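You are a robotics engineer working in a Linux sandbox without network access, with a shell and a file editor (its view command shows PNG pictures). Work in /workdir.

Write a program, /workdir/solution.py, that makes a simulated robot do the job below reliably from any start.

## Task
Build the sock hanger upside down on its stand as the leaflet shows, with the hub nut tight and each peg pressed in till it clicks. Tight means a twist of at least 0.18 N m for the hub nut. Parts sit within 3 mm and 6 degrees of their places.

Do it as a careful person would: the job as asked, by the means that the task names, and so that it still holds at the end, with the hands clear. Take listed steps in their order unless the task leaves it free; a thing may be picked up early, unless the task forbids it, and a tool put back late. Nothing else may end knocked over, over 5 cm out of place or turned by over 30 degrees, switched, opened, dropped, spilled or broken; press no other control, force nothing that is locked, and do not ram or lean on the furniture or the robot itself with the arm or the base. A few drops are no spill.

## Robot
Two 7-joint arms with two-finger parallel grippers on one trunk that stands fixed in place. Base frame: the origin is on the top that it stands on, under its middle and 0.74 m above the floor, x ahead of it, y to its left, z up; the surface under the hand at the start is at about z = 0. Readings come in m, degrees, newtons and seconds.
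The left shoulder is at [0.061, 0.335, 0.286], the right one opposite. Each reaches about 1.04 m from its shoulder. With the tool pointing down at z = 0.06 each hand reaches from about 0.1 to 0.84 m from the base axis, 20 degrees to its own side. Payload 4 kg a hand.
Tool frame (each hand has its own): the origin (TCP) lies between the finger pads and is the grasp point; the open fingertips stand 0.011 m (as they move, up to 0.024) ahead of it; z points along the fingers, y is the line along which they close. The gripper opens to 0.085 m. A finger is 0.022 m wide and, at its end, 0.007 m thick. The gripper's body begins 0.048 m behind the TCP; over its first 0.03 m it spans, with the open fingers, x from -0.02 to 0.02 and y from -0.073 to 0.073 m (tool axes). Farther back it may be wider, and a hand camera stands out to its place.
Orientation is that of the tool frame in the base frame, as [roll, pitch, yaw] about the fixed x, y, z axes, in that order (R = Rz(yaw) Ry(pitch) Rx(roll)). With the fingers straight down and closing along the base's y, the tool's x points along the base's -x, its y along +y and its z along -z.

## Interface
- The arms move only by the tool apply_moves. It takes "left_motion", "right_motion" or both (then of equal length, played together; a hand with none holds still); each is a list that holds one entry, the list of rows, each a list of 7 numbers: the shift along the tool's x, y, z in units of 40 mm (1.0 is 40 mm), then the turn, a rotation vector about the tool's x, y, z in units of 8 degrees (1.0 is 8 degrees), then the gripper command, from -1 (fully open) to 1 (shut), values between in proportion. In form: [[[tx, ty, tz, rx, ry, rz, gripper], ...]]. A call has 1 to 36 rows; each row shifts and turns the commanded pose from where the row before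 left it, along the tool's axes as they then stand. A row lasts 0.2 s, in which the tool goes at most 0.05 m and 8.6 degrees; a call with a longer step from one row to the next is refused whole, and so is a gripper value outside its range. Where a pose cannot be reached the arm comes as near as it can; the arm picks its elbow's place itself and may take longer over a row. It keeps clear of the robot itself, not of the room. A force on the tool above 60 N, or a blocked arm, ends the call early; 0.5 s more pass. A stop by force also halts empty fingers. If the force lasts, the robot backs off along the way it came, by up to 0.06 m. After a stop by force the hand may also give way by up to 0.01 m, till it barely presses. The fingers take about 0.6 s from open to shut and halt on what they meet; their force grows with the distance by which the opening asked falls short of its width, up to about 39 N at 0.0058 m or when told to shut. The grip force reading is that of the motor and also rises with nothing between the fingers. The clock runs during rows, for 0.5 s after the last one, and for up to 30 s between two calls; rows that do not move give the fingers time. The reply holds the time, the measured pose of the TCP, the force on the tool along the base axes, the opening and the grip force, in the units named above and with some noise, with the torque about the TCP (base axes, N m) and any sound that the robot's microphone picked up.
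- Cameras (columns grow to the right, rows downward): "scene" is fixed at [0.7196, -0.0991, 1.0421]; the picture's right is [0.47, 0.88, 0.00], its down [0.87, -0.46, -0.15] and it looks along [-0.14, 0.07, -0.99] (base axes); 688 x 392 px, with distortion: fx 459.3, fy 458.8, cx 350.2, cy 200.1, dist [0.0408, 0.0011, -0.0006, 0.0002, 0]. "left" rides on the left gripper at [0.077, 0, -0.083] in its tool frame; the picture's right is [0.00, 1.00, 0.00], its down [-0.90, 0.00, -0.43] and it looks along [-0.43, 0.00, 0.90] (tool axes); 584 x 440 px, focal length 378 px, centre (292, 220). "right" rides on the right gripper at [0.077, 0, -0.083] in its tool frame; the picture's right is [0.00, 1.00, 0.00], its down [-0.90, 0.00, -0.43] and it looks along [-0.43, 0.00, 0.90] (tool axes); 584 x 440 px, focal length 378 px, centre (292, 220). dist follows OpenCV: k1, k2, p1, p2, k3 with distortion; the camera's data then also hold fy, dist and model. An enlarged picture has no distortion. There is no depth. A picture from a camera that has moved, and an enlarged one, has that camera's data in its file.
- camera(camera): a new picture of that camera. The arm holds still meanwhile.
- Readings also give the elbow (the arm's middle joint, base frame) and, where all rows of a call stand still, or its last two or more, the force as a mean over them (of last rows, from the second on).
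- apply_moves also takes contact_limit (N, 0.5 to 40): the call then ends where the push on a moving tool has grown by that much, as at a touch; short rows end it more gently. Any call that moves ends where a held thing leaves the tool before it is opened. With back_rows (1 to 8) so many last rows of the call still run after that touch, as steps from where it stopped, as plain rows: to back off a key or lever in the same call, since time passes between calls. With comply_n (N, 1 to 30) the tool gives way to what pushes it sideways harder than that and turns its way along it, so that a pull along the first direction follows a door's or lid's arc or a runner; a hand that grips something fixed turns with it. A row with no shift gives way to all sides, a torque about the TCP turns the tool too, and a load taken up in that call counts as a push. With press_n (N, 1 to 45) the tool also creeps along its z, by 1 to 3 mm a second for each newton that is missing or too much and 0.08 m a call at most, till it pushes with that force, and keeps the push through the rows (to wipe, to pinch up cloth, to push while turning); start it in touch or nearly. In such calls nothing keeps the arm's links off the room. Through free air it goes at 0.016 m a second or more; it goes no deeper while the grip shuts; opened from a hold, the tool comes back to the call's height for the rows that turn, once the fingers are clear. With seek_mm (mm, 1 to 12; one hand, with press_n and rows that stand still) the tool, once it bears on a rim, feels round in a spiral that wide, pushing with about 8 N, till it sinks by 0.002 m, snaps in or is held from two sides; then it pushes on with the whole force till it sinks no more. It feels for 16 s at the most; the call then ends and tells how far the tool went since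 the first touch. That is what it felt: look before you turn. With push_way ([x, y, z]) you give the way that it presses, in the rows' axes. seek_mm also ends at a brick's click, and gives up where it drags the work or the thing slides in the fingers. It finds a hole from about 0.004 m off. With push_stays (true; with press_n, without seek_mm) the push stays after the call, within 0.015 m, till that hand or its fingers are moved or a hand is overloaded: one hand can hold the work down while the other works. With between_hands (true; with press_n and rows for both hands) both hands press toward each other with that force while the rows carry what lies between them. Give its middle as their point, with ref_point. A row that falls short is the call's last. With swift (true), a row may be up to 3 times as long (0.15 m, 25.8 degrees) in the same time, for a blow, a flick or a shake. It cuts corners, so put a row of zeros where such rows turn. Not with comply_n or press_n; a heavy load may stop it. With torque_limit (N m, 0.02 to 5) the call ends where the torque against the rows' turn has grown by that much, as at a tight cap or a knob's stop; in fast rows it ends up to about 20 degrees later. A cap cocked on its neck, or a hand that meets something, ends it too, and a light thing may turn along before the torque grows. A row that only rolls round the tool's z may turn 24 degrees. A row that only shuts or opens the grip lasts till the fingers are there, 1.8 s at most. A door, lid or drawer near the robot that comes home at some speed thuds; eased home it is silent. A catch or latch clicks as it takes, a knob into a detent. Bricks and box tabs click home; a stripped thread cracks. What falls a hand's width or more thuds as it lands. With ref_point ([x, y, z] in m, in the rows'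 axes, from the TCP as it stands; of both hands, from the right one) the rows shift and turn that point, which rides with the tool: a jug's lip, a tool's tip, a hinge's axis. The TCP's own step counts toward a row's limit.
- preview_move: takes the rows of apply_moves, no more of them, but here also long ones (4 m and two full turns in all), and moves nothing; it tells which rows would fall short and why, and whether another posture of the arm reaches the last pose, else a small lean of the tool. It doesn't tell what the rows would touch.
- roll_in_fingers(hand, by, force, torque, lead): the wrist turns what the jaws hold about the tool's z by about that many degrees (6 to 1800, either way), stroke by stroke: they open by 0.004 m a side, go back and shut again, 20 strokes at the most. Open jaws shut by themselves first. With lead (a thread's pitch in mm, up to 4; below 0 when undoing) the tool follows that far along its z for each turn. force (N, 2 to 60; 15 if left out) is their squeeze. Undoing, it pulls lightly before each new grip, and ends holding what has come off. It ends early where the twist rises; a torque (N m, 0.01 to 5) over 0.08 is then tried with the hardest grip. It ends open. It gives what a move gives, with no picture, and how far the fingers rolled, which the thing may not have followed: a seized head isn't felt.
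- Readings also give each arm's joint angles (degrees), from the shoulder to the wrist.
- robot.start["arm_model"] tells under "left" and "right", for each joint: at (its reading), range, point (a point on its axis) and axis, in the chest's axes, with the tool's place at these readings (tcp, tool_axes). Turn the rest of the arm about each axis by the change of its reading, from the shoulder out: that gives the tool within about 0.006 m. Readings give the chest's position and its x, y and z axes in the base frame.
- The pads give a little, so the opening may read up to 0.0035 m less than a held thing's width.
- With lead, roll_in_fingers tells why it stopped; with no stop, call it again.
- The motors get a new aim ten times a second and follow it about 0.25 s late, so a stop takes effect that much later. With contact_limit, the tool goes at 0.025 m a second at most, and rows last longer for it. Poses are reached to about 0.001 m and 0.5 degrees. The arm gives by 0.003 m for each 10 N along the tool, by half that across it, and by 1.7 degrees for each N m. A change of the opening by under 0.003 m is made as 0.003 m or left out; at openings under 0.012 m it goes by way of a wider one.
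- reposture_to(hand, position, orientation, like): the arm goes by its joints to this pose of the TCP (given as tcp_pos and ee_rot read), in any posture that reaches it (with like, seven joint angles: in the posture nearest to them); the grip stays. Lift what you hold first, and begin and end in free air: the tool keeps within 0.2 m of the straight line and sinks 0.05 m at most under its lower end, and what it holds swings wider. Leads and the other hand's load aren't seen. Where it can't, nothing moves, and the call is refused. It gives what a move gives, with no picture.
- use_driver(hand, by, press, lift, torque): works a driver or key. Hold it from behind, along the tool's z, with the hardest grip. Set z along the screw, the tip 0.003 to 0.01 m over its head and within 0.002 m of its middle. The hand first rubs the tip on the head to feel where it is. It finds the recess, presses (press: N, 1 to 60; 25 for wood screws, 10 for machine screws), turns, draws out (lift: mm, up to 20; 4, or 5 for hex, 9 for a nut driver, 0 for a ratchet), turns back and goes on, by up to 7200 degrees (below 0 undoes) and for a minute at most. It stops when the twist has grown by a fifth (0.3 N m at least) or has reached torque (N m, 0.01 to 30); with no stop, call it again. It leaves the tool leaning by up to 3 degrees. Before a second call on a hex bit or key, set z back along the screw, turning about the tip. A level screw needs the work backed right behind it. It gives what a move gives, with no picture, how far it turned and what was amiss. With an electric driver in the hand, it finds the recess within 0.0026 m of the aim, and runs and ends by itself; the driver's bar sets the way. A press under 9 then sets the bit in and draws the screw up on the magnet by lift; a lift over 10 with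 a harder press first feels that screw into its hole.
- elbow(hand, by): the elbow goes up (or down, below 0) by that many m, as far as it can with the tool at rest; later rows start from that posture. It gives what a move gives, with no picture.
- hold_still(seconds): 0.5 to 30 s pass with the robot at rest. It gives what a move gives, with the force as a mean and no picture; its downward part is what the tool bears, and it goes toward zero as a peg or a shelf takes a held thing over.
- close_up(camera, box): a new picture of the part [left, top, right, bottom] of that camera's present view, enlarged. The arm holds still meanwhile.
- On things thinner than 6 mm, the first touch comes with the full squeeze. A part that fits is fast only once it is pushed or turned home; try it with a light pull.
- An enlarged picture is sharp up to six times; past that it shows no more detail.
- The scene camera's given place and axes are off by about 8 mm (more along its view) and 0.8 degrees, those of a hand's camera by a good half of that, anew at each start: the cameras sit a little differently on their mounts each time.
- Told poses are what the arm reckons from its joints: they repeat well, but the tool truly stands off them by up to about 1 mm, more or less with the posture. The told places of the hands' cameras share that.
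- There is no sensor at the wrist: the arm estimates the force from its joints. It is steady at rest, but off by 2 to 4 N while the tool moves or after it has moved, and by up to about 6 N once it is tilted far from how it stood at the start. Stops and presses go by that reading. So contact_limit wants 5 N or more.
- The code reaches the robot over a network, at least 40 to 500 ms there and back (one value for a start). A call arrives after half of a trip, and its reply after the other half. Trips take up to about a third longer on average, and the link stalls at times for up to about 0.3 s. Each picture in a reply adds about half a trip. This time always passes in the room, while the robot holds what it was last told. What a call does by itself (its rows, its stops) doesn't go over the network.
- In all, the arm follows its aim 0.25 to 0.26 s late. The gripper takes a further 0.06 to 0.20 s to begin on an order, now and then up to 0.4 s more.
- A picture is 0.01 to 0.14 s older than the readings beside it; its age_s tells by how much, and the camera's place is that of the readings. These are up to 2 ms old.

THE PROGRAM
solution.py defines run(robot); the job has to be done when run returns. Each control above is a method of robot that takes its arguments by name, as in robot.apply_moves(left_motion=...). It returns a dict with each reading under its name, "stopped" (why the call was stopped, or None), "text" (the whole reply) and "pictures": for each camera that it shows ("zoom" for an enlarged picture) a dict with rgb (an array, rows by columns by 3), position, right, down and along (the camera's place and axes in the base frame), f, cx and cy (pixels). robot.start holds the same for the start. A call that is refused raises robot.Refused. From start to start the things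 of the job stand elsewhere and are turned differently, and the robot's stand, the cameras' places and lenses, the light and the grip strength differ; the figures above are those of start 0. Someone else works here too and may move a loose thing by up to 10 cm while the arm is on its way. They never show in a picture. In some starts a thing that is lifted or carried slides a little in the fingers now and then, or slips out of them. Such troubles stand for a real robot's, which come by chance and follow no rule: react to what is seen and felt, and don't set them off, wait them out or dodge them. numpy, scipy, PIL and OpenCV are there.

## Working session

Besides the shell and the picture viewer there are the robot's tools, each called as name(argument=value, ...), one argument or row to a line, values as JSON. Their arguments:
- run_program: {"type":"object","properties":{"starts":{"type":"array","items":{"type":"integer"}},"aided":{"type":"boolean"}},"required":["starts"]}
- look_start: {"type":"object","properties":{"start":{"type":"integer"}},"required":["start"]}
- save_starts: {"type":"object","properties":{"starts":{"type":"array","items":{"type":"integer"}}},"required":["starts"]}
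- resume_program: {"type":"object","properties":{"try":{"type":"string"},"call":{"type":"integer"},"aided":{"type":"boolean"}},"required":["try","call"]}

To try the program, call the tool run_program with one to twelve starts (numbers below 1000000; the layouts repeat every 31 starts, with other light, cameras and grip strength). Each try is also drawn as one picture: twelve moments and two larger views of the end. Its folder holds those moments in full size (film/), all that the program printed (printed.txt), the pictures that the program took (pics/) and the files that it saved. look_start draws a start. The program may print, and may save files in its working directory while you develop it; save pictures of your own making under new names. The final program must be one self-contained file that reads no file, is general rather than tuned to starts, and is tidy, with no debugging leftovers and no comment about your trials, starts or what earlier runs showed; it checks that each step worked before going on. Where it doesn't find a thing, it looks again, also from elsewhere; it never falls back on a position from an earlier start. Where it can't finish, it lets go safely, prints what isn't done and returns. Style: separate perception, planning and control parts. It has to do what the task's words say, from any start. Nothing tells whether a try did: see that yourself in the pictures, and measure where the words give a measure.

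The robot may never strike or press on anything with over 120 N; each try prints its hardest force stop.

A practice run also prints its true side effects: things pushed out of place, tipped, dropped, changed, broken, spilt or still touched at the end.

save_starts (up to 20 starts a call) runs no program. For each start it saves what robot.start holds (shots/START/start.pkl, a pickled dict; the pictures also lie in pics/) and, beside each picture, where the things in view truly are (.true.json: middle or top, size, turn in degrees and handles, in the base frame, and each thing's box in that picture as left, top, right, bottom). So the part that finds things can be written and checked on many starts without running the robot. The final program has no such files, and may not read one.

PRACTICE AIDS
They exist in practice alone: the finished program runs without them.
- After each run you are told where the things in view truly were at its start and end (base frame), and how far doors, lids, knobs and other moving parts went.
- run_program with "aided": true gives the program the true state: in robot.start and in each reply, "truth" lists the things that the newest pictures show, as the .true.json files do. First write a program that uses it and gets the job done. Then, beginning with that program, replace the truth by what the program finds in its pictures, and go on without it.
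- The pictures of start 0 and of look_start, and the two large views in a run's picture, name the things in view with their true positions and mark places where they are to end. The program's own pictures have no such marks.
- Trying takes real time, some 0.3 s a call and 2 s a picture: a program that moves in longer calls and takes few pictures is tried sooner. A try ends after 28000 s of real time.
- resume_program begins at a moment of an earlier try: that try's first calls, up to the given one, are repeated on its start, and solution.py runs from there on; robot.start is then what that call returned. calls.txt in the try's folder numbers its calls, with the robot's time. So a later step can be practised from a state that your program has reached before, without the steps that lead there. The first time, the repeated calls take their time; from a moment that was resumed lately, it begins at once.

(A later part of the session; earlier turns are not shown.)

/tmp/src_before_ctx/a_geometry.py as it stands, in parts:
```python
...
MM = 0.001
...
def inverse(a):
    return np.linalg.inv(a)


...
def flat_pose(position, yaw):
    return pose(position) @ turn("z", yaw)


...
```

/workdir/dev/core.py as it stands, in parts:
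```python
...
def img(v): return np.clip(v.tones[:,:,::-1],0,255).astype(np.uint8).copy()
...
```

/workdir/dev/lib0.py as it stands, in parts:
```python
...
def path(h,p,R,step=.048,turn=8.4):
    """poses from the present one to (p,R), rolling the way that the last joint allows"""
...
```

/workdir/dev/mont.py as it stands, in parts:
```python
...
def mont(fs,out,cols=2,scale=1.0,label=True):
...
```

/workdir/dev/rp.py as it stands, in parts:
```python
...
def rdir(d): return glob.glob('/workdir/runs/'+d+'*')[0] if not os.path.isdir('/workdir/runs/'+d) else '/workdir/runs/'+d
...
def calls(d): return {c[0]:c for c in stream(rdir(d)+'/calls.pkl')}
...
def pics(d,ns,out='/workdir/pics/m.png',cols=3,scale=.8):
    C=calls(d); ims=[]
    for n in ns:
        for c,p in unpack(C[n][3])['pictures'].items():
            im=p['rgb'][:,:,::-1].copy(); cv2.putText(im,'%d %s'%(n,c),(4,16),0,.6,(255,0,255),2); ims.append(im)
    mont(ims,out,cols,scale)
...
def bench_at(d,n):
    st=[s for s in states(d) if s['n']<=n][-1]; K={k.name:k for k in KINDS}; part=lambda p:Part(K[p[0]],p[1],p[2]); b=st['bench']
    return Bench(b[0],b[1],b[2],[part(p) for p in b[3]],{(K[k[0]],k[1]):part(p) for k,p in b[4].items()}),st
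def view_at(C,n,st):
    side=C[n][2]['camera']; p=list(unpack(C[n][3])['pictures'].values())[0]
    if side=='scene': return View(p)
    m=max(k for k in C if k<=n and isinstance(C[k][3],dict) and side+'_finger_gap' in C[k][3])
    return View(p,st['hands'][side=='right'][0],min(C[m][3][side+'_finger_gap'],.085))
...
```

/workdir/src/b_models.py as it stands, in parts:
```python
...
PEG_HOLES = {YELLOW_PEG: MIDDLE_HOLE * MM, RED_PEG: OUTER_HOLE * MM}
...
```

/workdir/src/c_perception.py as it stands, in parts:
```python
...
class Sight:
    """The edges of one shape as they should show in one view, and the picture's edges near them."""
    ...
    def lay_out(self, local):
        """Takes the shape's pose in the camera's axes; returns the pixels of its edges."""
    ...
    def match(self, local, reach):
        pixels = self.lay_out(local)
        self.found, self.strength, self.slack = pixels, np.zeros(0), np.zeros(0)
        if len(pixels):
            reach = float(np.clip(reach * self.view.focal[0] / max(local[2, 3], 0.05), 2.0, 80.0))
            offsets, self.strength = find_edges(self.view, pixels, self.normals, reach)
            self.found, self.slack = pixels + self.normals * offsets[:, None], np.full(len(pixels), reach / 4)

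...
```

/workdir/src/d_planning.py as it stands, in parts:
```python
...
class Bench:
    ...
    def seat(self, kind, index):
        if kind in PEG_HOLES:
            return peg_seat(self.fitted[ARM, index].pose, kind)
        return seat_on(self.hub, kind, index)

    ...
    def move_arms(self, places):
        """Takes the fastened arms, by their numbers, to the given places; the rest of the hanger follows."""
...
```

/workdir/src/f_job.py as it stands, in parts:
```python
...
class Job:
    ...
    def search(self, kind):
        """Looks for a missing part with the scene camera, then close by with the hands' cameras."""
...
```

```bash
cd /workdir; cut -c1-190 runs/021_start1/trace.txt | grep -v "# " | head -120
```

```text
663 1273.3 STATE saved
663 1273.3 check_the_hanger ()
663 1273.3  straighten ()
665 1275.6   fit_pose -> (<450.5 37.1 80.9 y139.5 t0>, 0.8461)
665 1275.6   fit_pose -> (<457.7 -66.0 80.9 y-130.2 t0>, 0.625)
665 1275.6   fit_pose -> (<560.2 -58.3 80.9 y-41.1 t0>, 0.8625)
665 1275.6   fit_pose -> (<551.9 43.1 80.8 y48.6 t0>, 0.8915)
670 1282.2   feel -> -0.000606
671 1283.2   shut_on -> True
672 1284.5   turn_against -> True
676 1288.6   fit_pose -> (<452.9 39.6 80.9 y136.3 t0>, 0.8829)
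676 1288.6   fit_pose -> (<454.7 -63.2 80.9 y-134.4 t0>, 0.6503)
676 1288.6   fit_pose -> (<557.2 -61.7 80.9 y-44.2 t0>, 0.7791)
676 1288.6   fit_pose -> (<555.3 40.1 80.8 y45.3 t0>, 0.8508)
676 1288.6  true_up_pegs (0)
678 1291.1   fit_pose -> (<454.2 38.1 80.9 y136.6 t0>, 0.8267)
678 1291.1   fit_standing_peg -> yellow peg<457.3 26.0 110.0 y140.2 t19> s0.55
678 1291.1   set_upright (right, yellow peg<457.3 26.0 110.0 y140.2 t19> s0.55, <456.8 35.6 111.3 y136.6 t0>)
681 1297.2    feel -> 0.0007322
684 1301.2  true_up_pegs -> False
684 1301.2  true_up_pegs (0)
686 1302.8   fit_pose -> (<454.5 38.1 80.9 y136.3 t0>, 0.7697)
686 1302.8   fit_standing_peg -> yellow peg<452.3 29.8 110.5 y134.6 t15> s0.50
686 1302.8   set_upright (right, yellow peg<452.3 29.8 110.5 y134.6 t15> s0.50, <457.1 35.6 111.3 y136.3 t0>)
691 1313.1    feel -> -0.0003602
694 1316.9  true_up_pegs -> False
694 1316.9  true_up_pegs (0)
696 1320.0   fit_pose -> (<455.6 39.4 80.8 y135.2 t0>, 0.8593)
696 1320.0   fit_standing_peg -> yellow peg<455.6 33.3 110.7 y138.3 t9> s0.44
696 1320.0   set_upright (right, yellow peg<455.6 33.3 110.7 y138.3 t9> s0.44, <458.1 36.9 111.2 y135.2 t0>)
701 1330.3    feel -> 0.0004535
704 1333.9  true_up_pegs -> False
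704 1333.9  true_up_pegs (0)
706 1337.0   fit_pose -> (<456.0 39.9 80.8 y135.1 t0>, 0.7967)
706 1337.0   fit_standing_peg -> yellow peg<464.9 44.1 109.7 y134.5 t19> s0.50
706 1337.0   set_upright (right, yellow peg<464.9 44.1 109.7 y134.5 t19> s0.50, <458.5 37.3 111.2 y135.1 t0>)
709 1345.0    feel -> 0.0003715
712 1349.0  true_up_pegs -> False
712 1349.0  true_up_pegs (0)
714 1352.2   fit_pose -> (<455.8 39.8 80.8 y135.1 t0>, 0.6061)
714 1352.2   fit_standing_peg -> yellow peg<457.3 40.7 111.0 y137.6 t7> s0.46
714 1352.2   set_upright (right, yellow peg<457.3 40.7 111.0 y137.6 t7> s0.46, <458.3 37.3 111.2 y135.1 t0>)
717 1358.1    feel -> 0.0005781
720 1361.8  true_up_pegs -> False
720 1361.8  true_up_pegs (0)
722 1363.4   fit_pose -> (<455.3 39.6 80.8 y135.3 t0>, 0.6915)
722 1363.4   fit_standing_peg -> yellow peg<457.2 35.2 111.3 y135.5 t4> s0.54
722 1363.4   set_upright (right, yellow peg<457.2 35.2 111.3 y135.5 t4> s0.54, <457.8 37.1 111.2 y135.3 t0>)
727 1373.5    feel -> -0.0009352
730 1377.1  true_up_pegs -> False
730 1377.1  true_up_pegs (1)
732 1379.1   fit_pose -> (<453.6 -60.2 80.8 y-135.9 t0>, 0.8132)
732 1379.1   fit_standing_peg -> yellow peg<456.1 -57.5 111.3 y-138.6 t0> s0.50
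732 1379.1   fit_standing_peg -> red peg<418.3 -93.5 111.2 y-133.2 t4> s0.54
732 1379.1   set_upright (right, red peg<418.3 -93.5 111.2 y-133.2 t4> s0.54, <420.3 -92.5 111.2 y-135.9 t0>)
735 1387.4    feel -> -0.0004956
738 1391.1  true_up_pegs -> False
738 1391.1  true_up_pegs (1)
740 1392.2   fit_pose -> (<454.0 -60.1 80.8 y-136.0 t0>, 0.7512)
740 1392.2   fit_standing_peg -> yellow peg<458.1 -62.9 110.7 y-136.8 t11> s0.54
740 1392.2   set_upright (right, yellow peg<458.1 -62.9 110.7 y-136.8 t11> s0.54, <456.5 -57.6 111.2 y-136.0 t0>)
743 1400.2    feel -> -0.0001914
746 1403.8  true_up_pegs -> False
746 1403.8  true_up_pegs (1)
748 1406.9   fit_pose -> (<454.3 -60.6 80.8 y-135.7 t0>, 0.755)
748 1406.9   fit_standing_peg -> yellow peg<456.6 -58.0 111.2 y-137.1 t1> s0.53
748 1406.9   fit_standing_peg -> red peg<417.6 -89.6 110.8 y-135.7 t10> s0.53
748 1406.9   set_upright (right, red peg<417.6 -89.6 110.8 y-135.7 t10> s0.53, <421.1 -93.0 111.2 y-135.7 t0>)
751 1416.7    feel -> 0.0002183
754 1420.3  true_up_pegs -> False
754 1420.3  true_up_pegs (1)
756 1423.5   fit_pose -> (<454.3 -60.8 80.8 y-135.8 t0>, 0.7789)
756 1423.5   fit_standing_peg -> yellow peg<456.6 -58.2 111.2 y-137.0 t1> s0.51
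756 1423.5   fit_standing_peg -> red peg<417.8 -90.0 110.9 y-135.0 t9> s0.51
756 1423.5   set_upright (right, red peg<417.8 -90.0 110.9 y-135.0 t9> s0.51, <421.0 -93.1 111.2 y-135.8 t0>)
759 1433.8    feel -> -6.927e-05
762 1437.5  true_up_pegs -> False
762 1437.5  true_up_pegs (1)
764 1440.6   fit_pose -> (<454.2 -60.9 80.8 y-135.8 t0>, 0.781)
764 1440.6   fit_standing_peg -> yellow peg<456.7 -58.2 111.2 y-136.1 t0> s0.52
764 1440.6   fit_standing_peg -> red peg<421.4 -94.0 111.1 y-139.0 t2> s0.52
764 1440.6  true_up_pegs -> True
764 1440.6  true_up_pegs (2)
766 1448.2   fit_pose -> (<555.5 -62.4 80.8 y-45.7 t0>, 0.7315)
766 1448.2   fit_standing_peg -> yellow peg<565.0 -58.0 108.5 y-49.8 t25> s0.51
766 1448.2   set_upright (right, yellow peg<565.0 -58.0 108.5 y-49.8 t25> s0.51, <553.0 -59.8 111.2 y-45.7 t0>)
771 1458.5    feel -> -0.0005792
774 1462.6  true_up_pegs -> False
774 1462.6  true_up_pegs (2)
776 1465.7   fit_pose -> (<555.4 -62.4 80.8 y-45.7 t0>, 0.7077)
776 1465.7   fit_standing_peg -> yellow peg<552.8 -59.9 111.2 y-42.8 t0> s0.50
776 1465.7   fit_standing_peg -> red peg<588.3 -96.2 111.1 y-42.2 t2> s0.51
776 1465.7  true_up_pegs -> True
776 1465.7  true_up_pegs (3)
778 1473.1   fit_pose -> (<556.8 38.7 80.6 y44.1 t0>, 0.7765)
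778 1473.1   fit_standing_peg -> yellow peg<555.6 36.2 111.0 y43.3 t3> s0.49
778 1473.1   set_upright (right, yellow peg<555.6 36.2 111.0 y43.3 t3> s0.49, <554.2 36.2 111.0 y44.1 t0>)
783 1483.2    feel -> -0.0004324
786 1486.8  true_up_pegs -> False
786 1486.8  true_up_pegs (3)
788 1490.0   fit_pose -> (<557.1 38.7 80.6 y44.1 t0>, 0.7223)
788 1490.0   fit_standing_peg -> yellow peg<555.8 36.1 111.0 y43.1 t3> s0.55
788 1490.0   set_upright (right, yellow peg<555.8 36.1 111.0 y43.1 t3> s0.55, <554.5 36.2 111.0 y44.1 t0>)
791 1498.1    feel -> -0.0006056
794 1501.5  true_up_pegs -> False
794 1501.5  true_up_pegs (3)
796 1504.7   fit_pose -> (<556.9 38.7 80.6 y44.0 t0>, 0.7194)
796 1504.7   fit_standing_peg -> yellow peg<555.5 36.3 111.0 y41.7 t2> s0.52
796 1504.7   fit_standing_peg -> red peg<591.7 72.3 111.0 y48.3 t4> s0.53
796 1504.7   set_upright (right, red peg<591.7 72.3 111.0 y48.3 t4> s0.53, <590.2 71.0 111.0 y44.0 t0>)
801 1516.0    feel -> 6.116e-06
804 1519.7  true_up_pegs -> False
804 1519.7  true_up_pegs (3)
806 1521.3   fit_pose -> (<556.8 38.7 80.6 y44.0 t0>, 0.7277)
806 1521.3   fit_standing_peg -> yellow peg<555.4 36.3 111.0 y43.2 t3> s0.56
806 1521.3   set_upright (right, yellow peg<555.4 36.3 111.0 y43.2 t3> s0.56, <554.2 36.2 111.0 y44.0 t0>)
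809 1527.8    feel -> 2.832e-05
812 1531.4  true_up_pegs -> False
812 1531.4  true_up_pegs (3)
814 1533.0   fit_pose -> (<557.0 38.8 80.6 y44.1 t0>, 0.7685)
```

```bash
cd /workdir/dev; python - <<'EOF'
from rp import *
pics('021_start1',[678,686,696,706,722,732,748,766,788],cols=3,scale=.9)
EOF
```

```text
(no output)
```

View /workdir/pics/m.png

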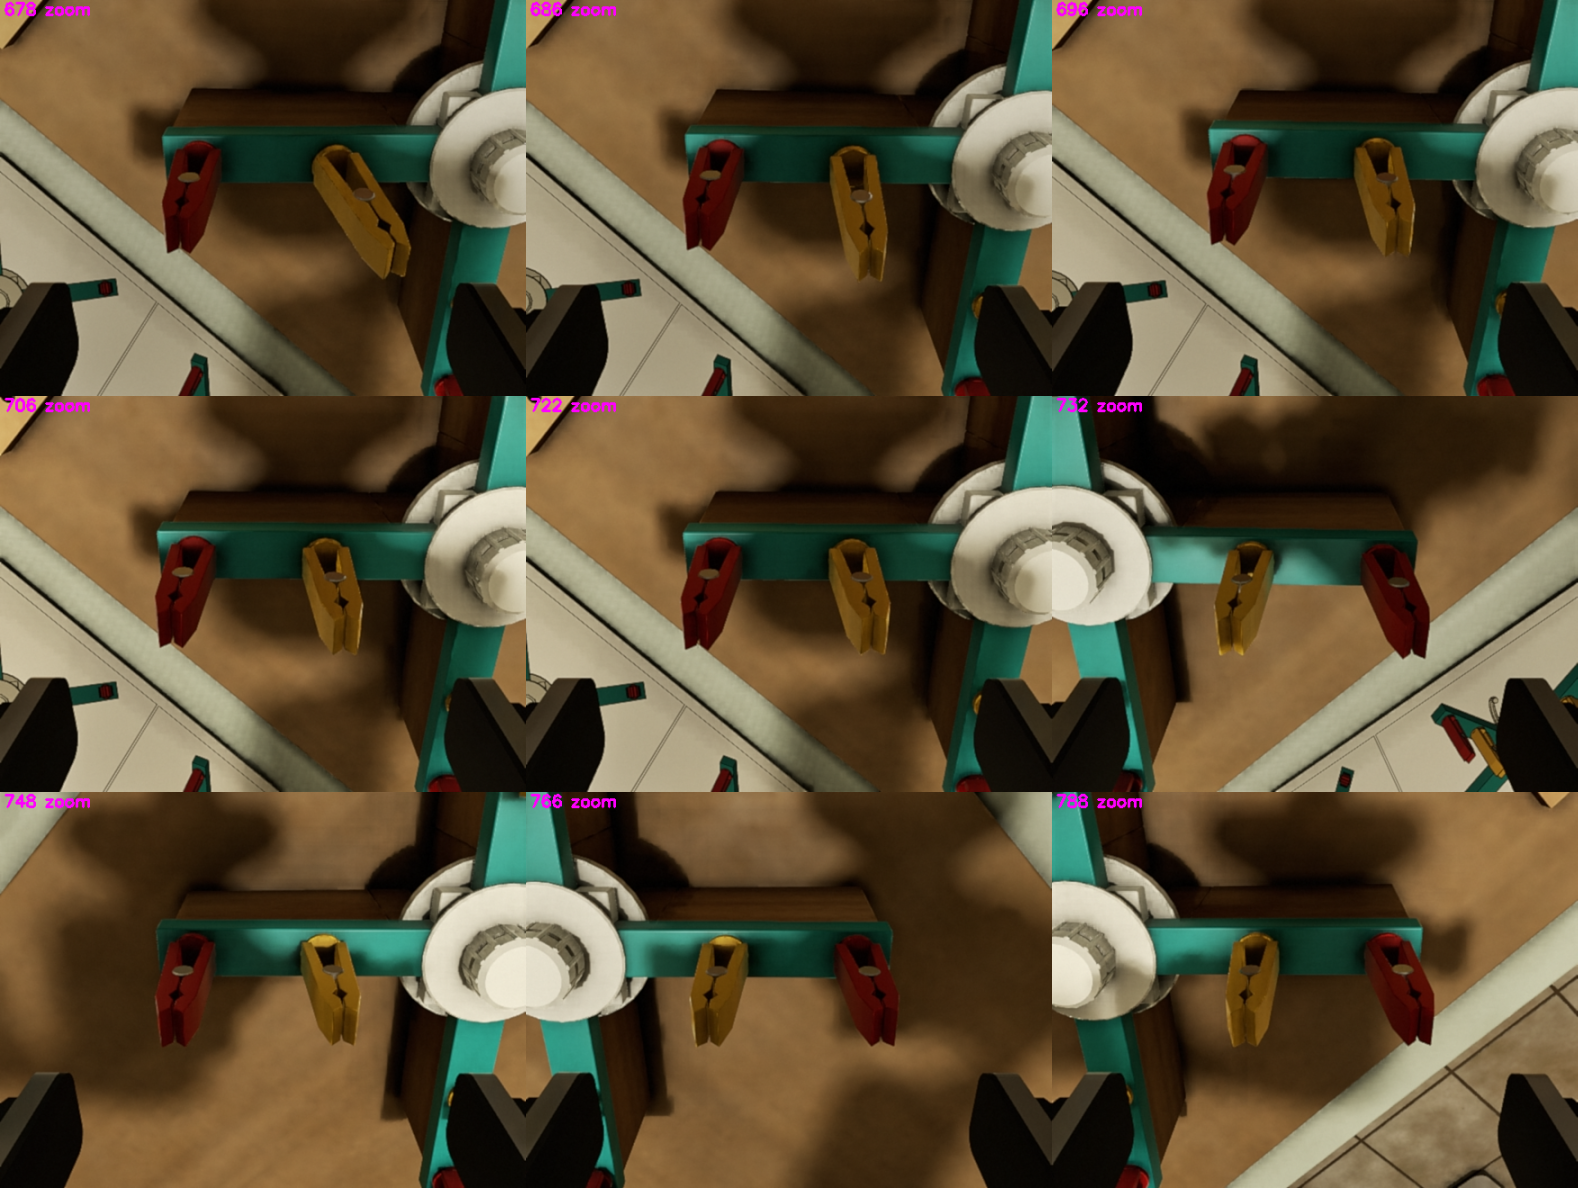

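```bash
cd /workdir/dev; cat > /tmp/sp.py <<'EOF'
import sys,re; sys.path.insert(0,'/workdir/dev')
from rp import *
d='021_start1'; C=calls(d); b,st=bench_at(d,663)
items=[]; cur=None
for l in open(rdir(d)+'/trace.txt'):
    m=re.search(r'true_up_pegs \((\d)\)',l)
    if m: cur=int(m[1])
    m=re.match(r'\s*(\d+).*fit_pose -> \(<(\S+) (\S+) (\S+) y(\S+) t',l)
    if m and cur is not None: items.append((int(m[1]),cur,flat_pose([float(m[k])*MM for k in(2,3,4)],float(m[5]))))
def case(n):
    _,i,A=[x for x in items if x[0]==n][0]; b.move_arms({i:A}); return view_at(C,n,st),i
if __name__=='__main__':
    ims=[]
    for n in (678,696,706,722,732,748,766,788):
        v,i=case(n); im=cv2.resize(img(v),None,fx=2,fy=2,interpolation=cv2.INTER_CUBIC); U=[]
        for k in PEG_HOLES:
            S=b.seat(k,i); u=Sight(v,k.shape).lay_out(inverse(v.pose)@S); U.append(u)
            for q in (u*2+.5).round().astype(int): cv2.circle(im,tuple(map(int,q)),1,(0,255,0),-1)
        c=(np.vstack(U).mean(0)*2).astype(int); ims.append(np.clip(im[c[1]-170:c[1]+170,c[0]-260:c[0]+260]*1.6,0,255).astype(np.uint8))
    mont(ims,'/workdir/pics/m.png',3,1)
EOF
python /tmp/sp.py
```

```text
(no output)
```

View /workdir/pics/m.png

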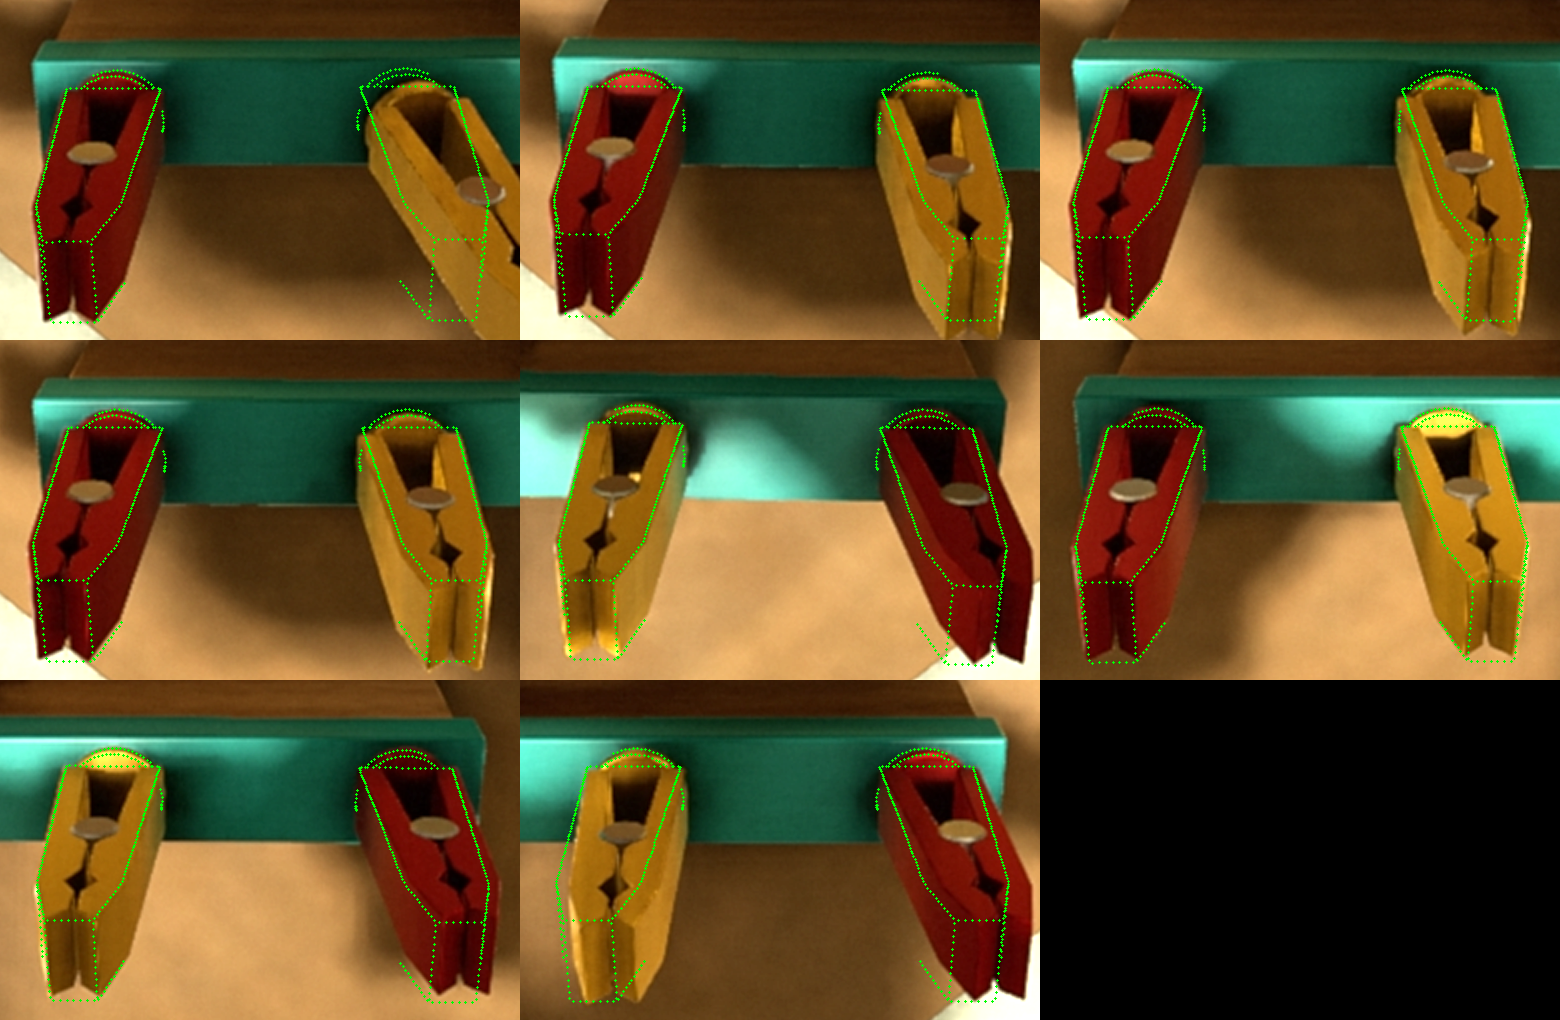

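```bash
cd /workdir; dev/tr 021_start1 776 816 170 | cut -c1-170; dev/tr 021_start1 678 686 170; grep -n "heard" runs/021_start1/trace.txt | head
```

```text
776 1465.7 # close_up right box=(99, 82, 485, 372)
776 1465.7 fit_pose -> (<555.4 -62.4 80.8 y-45.7 t0>, 0.7077)
776 1465.7 fit_standing_peg -> yellow<552.8 -59.9 111.2 y-42.8 t0> s0.50
776 1465.7 fit_standing_peg -> red<588.3 -96.2 111.1 y-42.2 t2> s0.51
776 1465.7 true_up_pegs -> True
776 1465.7 true_up_pegs (3)
777 1473.1 # R mv12 +7.4s <569.9 53.5 189.7 y133.6 t1> g85.1 F[2, 0, 0] q32,52,-14,47,11,82,91 
778 1473.1 # close_up right box=(100, 82, 487, 374)
778 1473.1 fit_pose -> (<556.8 38.7 80.6 y44.1 t0>, 0.7765)
778 1473.1 fit_standing_peg -> yellow<555.6 36.2 111.0 y43.3 t3> s0.49
778 1473.1 set_upright (right, yellow<555.6 36.2 111.0 y43.3 t3> s0.49, <554.2 36.2 111.0 y44.1 t0>)
779 1478.5 # R mv12 +5.4s <556.0 38.7 188.7 y44.0 t0> g31.4 F[1, 0, 0] q39,48,6,55,-4,78,10 
780 1479.5 # R mv2 +1.0s <555.6 38.4 174.9 y44.1 t0> g31.4 F[2, -2, 1] q39,48,5,56,-4,76,10 
781 1480.6 # R mv2 +1.1s <556.1 37.3 174.7 y44.1 t0> g31.4 F[2, -1, 1] q39,48,5,57,-4,76,10 
782 1481.7 # R mv2 +1.1s <555.4 37.7 176.1 y44.1 t0> g31.4 F[1, 0, 0] q39,48,5,58,-4,74,10 
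783 1483.2 # R mv2 cl=6 +1.5s <556.3 37.9 160.8 y44.1 t0> g31.4 F[0, 0, 2] q39,49,5,58,-4,73,10 
783 1483.2 feel -> -0.0004324
784 1484.5 # R mv1 +1.3s <556.3 38.1 160.9 y44.1 t0> g12.2 F[0, -1, 2] q39,49,5,58,-4,73,10 
785 1485.7 # R mv1 +1.2s <556.3 38.0 160.9 y44.1 t0> g30.7 F[0, 0, 1] q39,49,5,58,-4,73,10 
786 1486.8 # R mv2 +1.1s <556.0 37.8 188.6 y44.1 t0> g30.7 F[0, 1, 0] q39,48,5,55,-4,77,10 
786 1486.8 true_up_pegs -> False
786 1486.8 true_up_pegs (3)
787 1490.0 # R mv12 +3.2s <571.5 53.0 189.7 y133.9 t0> g85.1 F[0, 0, 1] q32,52,-13,47,10,82,92 
788 1490.0 # close_up right box=(97, 80, 485, 373)
788 1490.0 fit_pose -> (<557.1 38.7 80.6 y44.1 t0>, 0.7223)
788 1490.0 fit_standing_peg -> yellow<555.8 36.1 111.0 y43.1 t3> s0.55
788 1490.0 set_upright (right, yellow<555.8 36.1 111.0 y43.1 t3> s0.55, <554.5 36.2 111.0 y44.1 t0>)
789 1495.6 # R mv12 +5.6s <556.1 37.9 188.3 y43.8 t0> g30.4 F[1, 0, 0] q39,48,5,55,-4,77,10 
790 1496.7 # R mv2 +1.1s <555.7 37.9 175.1 y43.9 t0> g30.4 F[0, -1, 1] q39,48,5,57,-4,75,10 
791 1498.1 # R mv2 cl=6 +1.4s <556.0 37.9 160.6 y43.9 t0> g30.4 F[0, 1, 0] q39,49,5,58,-4,73,10 
791 1498.1 feel -> -0.0006056
792 1499.4 # R mv1 +1.3s <556.0 37.9 160.5 y43.9 t0> g12.2 F[0, 1, 0] q39,49,5,58,-4,73,10 
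793 1500.5 # R mv1 +1.1s <556.0 37.9 160.4 y43.9 t0> g30.1 F[0, 1, 0] q39,49,5,58,-4,73,10 
794 1501.5 # R mv2 +1.0s <556.2 38.3 188.8 y43.9 t0> g30.1 F[0, -1, 0] q38,48,5,55,-4,77,9 
794 1501.5 true_up_pegs -> False
794 1501.5 true_up_pegs (3)
795 1504.7 # R mv12 +3.2s <571.9 52.3 190.0 y134.1 t0> g85.1 q32,52,-13,48,10,81,93 
796 1504.7 # close_up right box=(97, 79, 485, 372)
796 1504.7 fit_pose -> (<556.9 38.7 80.6 y44.0 t0>, 0.7194)
796 1504.7 fit_standing_peg -> yellow<555.5 36.3 111.0 y41.7 t2> s0.52
796 1504.7 fit_standing_peg -> red<591.7 72.3 111.0 y48.3 t4> s0.53
796 1504.7 set_upright (right, red<591.7 72.3 111.0 y48.3 t4> s0.53, <590.2 71.0 111.0 y44.0 t0>)
797 1511.3 # R mv2 +6.6s <590.2 71.3 188.2 y133.5 t0> g34.6 F[0, 0, 1] q34,58,-12,36,10,87,93 
798 1512.4 # R mv2 +1.1s <590.8 70.7 174.6 y133.5 t0> g34.6 F[2, 0, 2] q33,58,-12,38,10,85,93 
799 1513.5 # R mv2 +1.1s <590.1 71.6 174.6 y134.0 t0> g34.6 F[-2, 0, 1] q33,57,-12,39,10,84,93 
800 1514.6 # R mv2 +1.1s <590.5 70.7 175.8 y134.0 t0> g34.6 q33,57,-12,39,10,84,93 
801 1516.0 # R mv2 cl=6 +1.4s <590.2 71.3 161.2 y134.0 t1> g34.6 F[1, 1, 1] q34,58,-12,40,11,83,93 
801 1516.0 feel -> 6.116e-06
802 1517.3 # R mv1 +1.3s <590.2 71.3 161.2 y134.0 t1> g10.2 F[1, 1, 1] q34,58,-12,39,11,83,93 
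803 1518.6 # R mv1 +1.3s <590.2 71.3 161.1 y134.1 t1> g33.9 F[1, 1, 1] q34,58,-12,39,11,83,93 
804 1519.7 # R mv2 +1.1s <589.7 71.0 188.5 y134.1 t0> g33.9 q34,58,-12,36,11,88,93 
804 1519.7 true_up_pegs -> False
804 1519.7 true_up_pegs (3)
805 1521.3 # R mv2 +1.6s <571.3 52.3 190.6 y134.2 t0> g85.1 F[0, -2, 0] q32,52,-13,47,10,82,92 
806 1521.3 # close_up right box=(100, 80, 486, 371)
806 1521.3 fit_pose -> (<556.8 38.7 80.6 y44.0 t0>, 0.7277)
806 1521.3 fit_standing_peg -> yellow<555.4 36.3 111.0 y43.2 t3> s0.56
806 1521.3 set_upright (right, yellow<555.4 36.3 111.0 y43.2 t3> s0.56, <554.2 36.2 111.0 y44.0 t0>)
807 1525.3 # R mv2 +4.0s <555.0 34.7 189.1 y134.2 t0> g30.4 F[1, -1, 0] q31,48,-13,55,10,78,92 
808 1526.3 # R mv2 +1.0s <555.3 35.2 175.0 y134.1 t0> g30.4 F[-1, -1, -1] q31,49,-13,56,10,76,92 
809 1527.8 # R mv2 cl=6 +1.5s <555.5 34.4 161.2 y134.1 t0> g30.4 F[1, 0, 0] q31,50,-13,58,11,74,92 
809 1527.8 feel -> 2.832e-05
810 1529.1 # R mv1 +1.3s <555.4 34.4 161.3 y134.1 t1> g9.9 F[0, -2, 1] q31,50,-13,58,11,74,92 
811 1530.3 # R mv1 +1.2s <555.4 34.4 161.3 y134.1 t1> g30.1 F[0, -1, 1] q31,50,-13,58,11,74,92 
812 1531.4 # R mv2 +1.1s <555.7 35.0 189.5 y134.2 t0> g30.1 F[-1, -2, 0] q31,49,-13,55,10,78,92 
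812 1531.4 true_up_pegs -> False
812 1531.4 true_up_pegs (3)
813 1533.0 # R mv2 +1.6s <571.2 53.0 190.8 y134.1 t1> g85.1 q32,52,-13,46,11,82,92 
814 1533.0 # close_up right box=(100, 81, 485, 371)
814 1533.0 fit_pose -> (<557.0 38.8 80.6 y44.1 t0>, 0.7685)
814 1533.0 fit_standing_peg -> yellow<554.5 35.3 110.7 y42.0 t2> s0.55
814 1533.0 fit_standing_peg -> red<590.8 70.5 111.0 y47.4 t1> s0.51
814 1533.0 true_up_pegs -> True
815 1541.2 # R mv12 +8.2s <452.4 -420.0 334.1 y80.6 t0> g85.1 F[2, -2, 1] q-11,13,3,87,-0,81,94 
816 1542.4 # R mv2 +1.2s <450.0 -419.9 329.7 y79.7 t0> g85.1 F[1, 0, 1] q-11,12,3,88,-1,79,94 
678 1291.1 # close_up right box=(100, 81, 484, 371)
678 1291.1 fit_pose -> (<454.2 38.1 80.9 y136.6 t0>, 0.8267)
678 1291.1 fit_standing_peg -> yellow<457.3 26.0 110.0 y140.2 t19> s0.55
678 1291.1 set_upright (right, yellow<457.3 26.0 110.0 y140.2 t19> s0.55, <456.8 35.6 111.3 y136.6 t0>)
679 1294.7 # R mv2 +3.6s <447.1 24.7 190.2 y46.5 t0> g56.3 F[0, 0, 1] q44,35,3,80,-2,65,6 
680 1295.8 # R mv2 +1.1s <447.4 25.3 175.5 y46.6 t0> g56.3 F[1, 0, -1] q44,36,3,81,-2,63,6 
681 1297.2 # R mv2 cl=6 +1.4s <447.5 25.5 162.2 y46.6 t0> g56.3 F[0, -2, 1] q44,37,3,82,-2,61,6 
681 1297.2 feel -> 0.0007322
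682 1298.6 # R mv1 +1.4s <447.6 25.7 162.5 y46.7 t0> g10.9 F[2, -1, 2] q44,36,3,82,-2,61,6 
683 1300.1 # R mv1 +1.5s <447.5 25.6 162.4 y46.2 t0> g57.3 F[1, 0, 1] q44,36,3,82,-2,61,5 
684 1301.2 # R mv2 +1.1s <447.5 25.4 189.8 y46.2 t0> g57.3 F[1, 0, 1] q44,35,3,80,-2,65,5 
684 1301.2 true_up_pegs -> False
684 1301.2 true_up_pegs (0)
685 1302.8 # R mv2 +1.6s <439.6 50.7 191.3 y46.6 t0> g85.1 F[1, 0, 0] q46,36,2,77,-2,67,3 
686 1302.8 # close_up right box=(97, 79, 483, 369)
686 1302.8 fit_pose -> (<454.5 38.1 80.9 y136.3 t0>, 0.7697)
686 1302.8 fit_standing_peg -> yellow<452.3 29.8 110.5 y134.6 t15> s0.50
686 1302.8 set_upright (right, yellow<452.3 29.8 110.5 y134.6 t15> s0.50, <457.1 35.6 111.3 y136.3 t0>)
```

```bash
cd /workdir; grep -h -A12 "find_hole (" runs/019_start9/trace.txt | grep -v "fit_" | cut -c1-200 | head -70; grep -n "heard" runs/019_start1/trace.txt | cut -c1-220
```

```text
247  493.6   find_hole (right, <455.7 38.3 145.1 y135.0 t2>, <456.8 37.7 111.9 y134.9 t0>)
248  494.8    # R mv2  +1.2s <456.5 38.4 161.6 y135.3 t2> g12.1 F[1, 2, 1] q45,38,5,79,-6,63,97 
249  495.7    # R mv2  +0.9s <455.7 38.9 160.9 y134.8 t2> g12.1 F[1, 2, 0] q45,38,6,79,-6,62,96 
250  496.7    # R mv2  +1.0s <455.1 37.5 161.5 y134.8 t2> g12.1 F[1, 2, 0] q45,38,5,79,-6,63,97 
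251  498.1    # R mv2 contact_limit=6 +1.4s <455.4 37.9 151.9 y134.7 t2> g12.1 F[0, 2, -1] q45,39,5,80,-5,61,96 stopped=stopped in row 1 (right hand): the force on the tool changed by as much as was a
251  498.1    feel -> 0.01592
251  498.1   find_hole -> 0.006821
252  500.2   # R mv8 press_n=36 push_way=(-0.02618, -0.001745, 0.9997) +2.1s <456.8 39.1 145.5 y134.7 t2> g12.1 F[-8, -4, 36] q45,39,5,80,-5,60,96 heard=snap
253  501.0   # R mv1  +0.8s <456.1 38.5 145.9 y134.8 t2> g12.1 F[-1, 2, 3] q44,39,4,80,-5,60,96 
254  501.7   # R mv1  +0.7s <455.7 37.8 146.3 y134.8 t2> g12.1 F[1, 2, -1] q44,39,4,80,-5,60,96 
254  501.7   press -> True
255  502.7   # R mv1  +1.0s <455.7 37.8 146.4 y134.8 t2> g25.6 F[0, 2, 0] q44,39,4,80,-5,60,96 
256  503.6   # R mv2  +0.9s <456.1 38.8 186.5 y134.8 t2> g25.6 F[2, 1, 0] q44,37,4,77,-4,66,96 
--
277  540.7   find_hole (right, <457.8 -59.1 146.0 y45.5 t1>, <457.4 -59.8 112.0 y-134.4 t0>)
278  541.9    # R mv2  +1.2s <458.2 -58.8 162.1 y45.8 t1> g12.1 F[2, 1, 0] q62,37,46,92,-29,64,37 
279  543.2    # R mv2 contact_limit=6 +1.3s <458.4 -58.6 152.6 y45.8 t1> g12.1 F[0, 2, 0] q62,38,45,93,-29,62,37 stopped=stopped in row 1 (right hand): the force on the tool changed by as much as was 
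279  543.2    feel -> 0.01573
279  543.2   find_hole -> 0.006628
280  545.4   # R mv8 press_n=36 push_way=(0.01396, -1.223e-16, 0.9999) +2.2s <459.6 -58.4 146.0 y45.9 t1> g12.1 F[-6, -2, 36] q61,38,44,93,-30,61,38 heard=snap
281  546.1   # R mv1  +0.7s <458.8 -58.1 146.8 y45.8 t1> g12.1 F[2, 2, -2] q61,38,44,94,-29,61,37 
281  546.1   press -> True
282  547.3   # R mv1  +1.2s <458.6 -59.0 146.7 y45.8 t1> g25.6 F[-1, 0, -1] q61,38,44,94,-29,61,37 
283  548.2   # R mv2  +0.9s <457.7 -60.2 186.9 y45.2 t1> g25.6 F[0, 1, 0] q62,35,45,91,-26,66,34 
284  548.2   # close_up camera=right box=(167, 115, 424, 309)
--
305  581.1   find_hole (left, <551.0 -57.9 141.3 y-45.2 t2>, <551.7 -58.6 111.9 y-45.1 t0>)
306  583.0    # L mv2  +1.9s <549.8 -58.2 158.4 y-45.3 t2> g12.1 F[1, -1, 0] q39,49,1,59,-1,70,8 
307  584.0    # L mv2  +1.0s <551.2 -59.0 157.9 y-45.3 t2> g12.1 F[1, -1, 0] q39,49,1,59,-0,70,7 
308  584.9    # L mv2  +0.9s <550.6 -57.3 157.6 y-45.3 t2> g12.1 F[1, -1, 0] q39,49,1,59,-0,71,7 
309  586.2    # L mv2 contact_limit=6 +1.3s <551.5 -58.3 152.3 y-45.3 t2> g12.1 F[0, -1, 3] q39,49,1,59,-0,70,7 stopped=stopped in row 1 (left hand): the force on the tool changed by as much as was as
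309  586.2    feel -> 0.02009
310  587.1    # L mv2  +0.9s <549.1 -55.9 156.7 y-45.0 t2> g12.1 F[2, 0, 0] q39,48,1,60,-1,69,7 
311  588.1    # L mv2  +1.0s <550.0 -56.6 157.4 y-45.0 t2> g12.1 F[1, 0, 1] q39,48,1,60,-1,70,7 
312  589.5    # L mv2 contact_limit=6 +1.4s <550.4 -57.3 150.6 y-45.0 t2> g12.1 F[1, 0, 1] q39,49,1,60,-1,69,7 stopped=stopped in row 1 (left hand): the force on the tool changed by as much as was ask
312  589.5    feel -> 0.01842
313  590.4    # L mv2  +0.9s <552.1 -58.8 158.7 y-45.3 t2> g12.1 F[1, 0, 0] q39,49,1,58,-0,71,7 
314  591.4    # L mv2  +1.0s <552.2 -59.0 157.0 y-45.3 t2> g12.1 F[0, -1, 0] q39,49,1,59,-0,71,7 
315  592.6    # L mv2 contact_limit=6 +1.2s <551.8 -58.5 151.3 y-45.3 t2> g12.1 F[1, -2, 1] q39,49,1,59,-0,70,7 stopped=stopped in row 1 (left hand): the force on the tool changed by as much as was as
--
353  641.5   find_hole (right, <553.5 39.8 144.9 y45.2 t7>, <552.6 38.2 112.0 y45.4 t0>)
354  642.6    # R mv2  +1.1s <552.2 40.6 161.0 y45.4 t7> g12.1 F[1, 2, 1] q50,57,37,47,-27,89,21 
355  643.5    # R mv2  +0.9s <553.4 40.0 161.0 y45.4 t7> g12.1 F[0, 3, 0] q50,57,37,47,-27,89,21 
356  644.8    # R mv2 contact_limit=6 +1.3s <553.3 40.0 154.3 y45.4 t7> g12.1 F[1, 2, 2] q50,58,36,47,-27,88,21 stopped=stopped in row 1 (right hand): the force on the tool changed by as much as was a
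356  644.8    feel -> 0.01847
357  645.8    # R mv2  +1.0s <552.9 38.6 160.9 y44.9 t7> g12.1 F[0, 1, -1] q50,57,36,48,-27,88,21 
358  647.0    # R mv2 contact_limit=6 +1.2s <551.9 38.8 154.7 y44.9 t7> g12.1 F[0, 1, 1] q50,57,36,49,-27,87,21 stopped=stopped in row 1 (right hand): the force on the tool changed by as much as was a
358  647.0    feel -> 0.01887
359  648.0    # R mv2  +1.0s <555.1 40.8 160.7 y45.4 t7> g12.1 F[0, 1, 1] q49,58,36,46,-27,90,21 
360  649.0    # R mv2  +1.0s <554.2 40.9 160.7 y45.4 t7> g12.1 F[0, 1, 0] q50,57,36,47,-27,89,21 
361  650.3    # R mv2 contact_limit=6 +1.3s <554.9 41.1 153.0 y45.4 t7> g12.1 F[-1, 3, 1] q50,58,35,47,-26,88,21 stopped=stopped in row 1 (right hand): the force on the tool changed by as much as was 
361  650.3    feel -> 0.01717
361  650.3   find_hole -> 0.008073
--
389  689.9   find_hole (left, <422.0 70.6 143.6 y-44.8 t1>, <419.7 72.5 112.0 y135.2 t0>)
390  691.0    # L mv2  +1.1s <422.1 71.1 159.5 y-45.1 t1> g12.1 F[0, -1, 2] q31,28,-6,98,4,54,6 
391  692.4    # L mv2 contact_limit=6 +1.4s <422.6 71.0 150.2 y-45.0 t1> g12.1 F[0, -1, 1] q31,29,-6,99,4,53,5 stopped=stopped in row 1 (left hand): the force on the tool changed by as much as was ask
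391  692.4    feel -> 0.0157
391  692.4   find_hole -> 0.006597
392  694.5   # L mv8 press_n=36 push_way=(0.01745, 0.005235, 0.9998) +2.1s <424.4 69.4 142.8 y-45.1 t1> g12.1 F[-6, 2, 30] q31,30,-6,100,5,51,5 heard=snap
393  695.3   # L mv1  +0.8s <423.7 70.4 143.1 y-44.9 t1> g12.1 F[1, -2, 4] q31,30,-6,100,5,51,5 
394  696.0   # L mv1  +0.7s <423.5 70.3 143.2 y-44.8 t1> g12.1 F[2, -3, 0] q31,30,-6,100,5,51,5 
394  696.0   press -> True
395  697.0   # L mv1  +1.0s <422.1 70.9 142.9 y-44.8 t1> g25.6 F[0, -1, 0] q31,30,-6,100,5,52,5 
396  697.9   # L mv2  +0.9s <421.1 71.1 186.1 y-44.8 t1> g25.6 F[1, -2, 0] q31,26,-7,96,4,59,5 
397  697.9   # close_up camera=left box=(165, 109, 419, 300)
--
418  733.6   find_hole (right, <422.5 -93.8 144.7 y45.8 t1>, <422.2 -94.5 112.0 y-134.4 t0>)
419  734.7    # R mv2  +1.1s <421.2 -93.6 161.3 y45.7 t1> g12.1 F[0, 1, -1] q48,27,22,102,-11,54,24 
420  735.7    # R mv2  +1.0s <422.7 -94.2 161.1 y45.7 t1> g12.1 F[0, 2, -1] q48,27,21,102,-12,54,24 
862:305  656.0   # L mv8 press_n=36 push_way=(0, -0.001745, 1) +2.3s <459.2 34.7 148.0 y-43.8 t1> g12.2 F[-8, 4, 35] q36,34,-1,91,0,55,7 heard=snap
928:336  707.5   # L mv8 press_n=36 push_way=(-0.005236, -0.01222, 0.9999) +2.3s <457.5 -60.0 141.8 y-134.1 t0> g12.2 F[-8, 6, 33] q45,42,2,76,-2,62,91 heard=snap
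992:364  750.3   # R mv8 press_n=36 push_way=(0.008727, 0.008726, 0.9999) +2.2s <555.6 -56.1 152.6 y-44.1 t1> g12.5 F[-7, -4, 36] q19,43,-17,74,12,64,-82 heard=snap
1060:397  801.0   # R mv8 press_n=36 push_way=(0.04885, 0.006973, 0.9988) +2.2s <553.5 38.6 144.7 y45.5 t2> g12.2 F[-7, -5, 35] q26,54,-26,56,21,76,-3 heard=snap
1161:444  880.7   # R mv8 press_n=36 push_way=(0.01222, -0.001745, 0.9999) +2.3s <420.7 72.3 147.5 y-43.0 t1> g12.5 F[-3, -6, 30] q42,40,-9,80,6,60,-95 heard=snap
1255:489  958.5   # L mv8 press_n=36 push_way=(-0.07672, -0.006961, 0.997) +2.3s <423.5 -97.5 143.0 y46.7 t4> g12.2 F[-8, 6, 36] q48,42,-7,75,10,63,-105 heard=snap
1390:551 1051.7   # R mv8 press_n=36 push_way=(-0.03316, 0.006977, 0.9994) +2.5s <590.3 -93.3 144.5 y134.9 t1> g12.2 F[-7, -4, 39] q-4,62,-68,68,55,82,78 heard=snap
1626:657 1268.1   # R mv8 press_n=36 push_way=(0.02269, -0.001745, 0.9997) +2.2s <585.0 80.4 146.3 y49.2 t0> g12.2 F[-7, -7, 36] q40,58,7,41,-5,81,14 heard=snap
```

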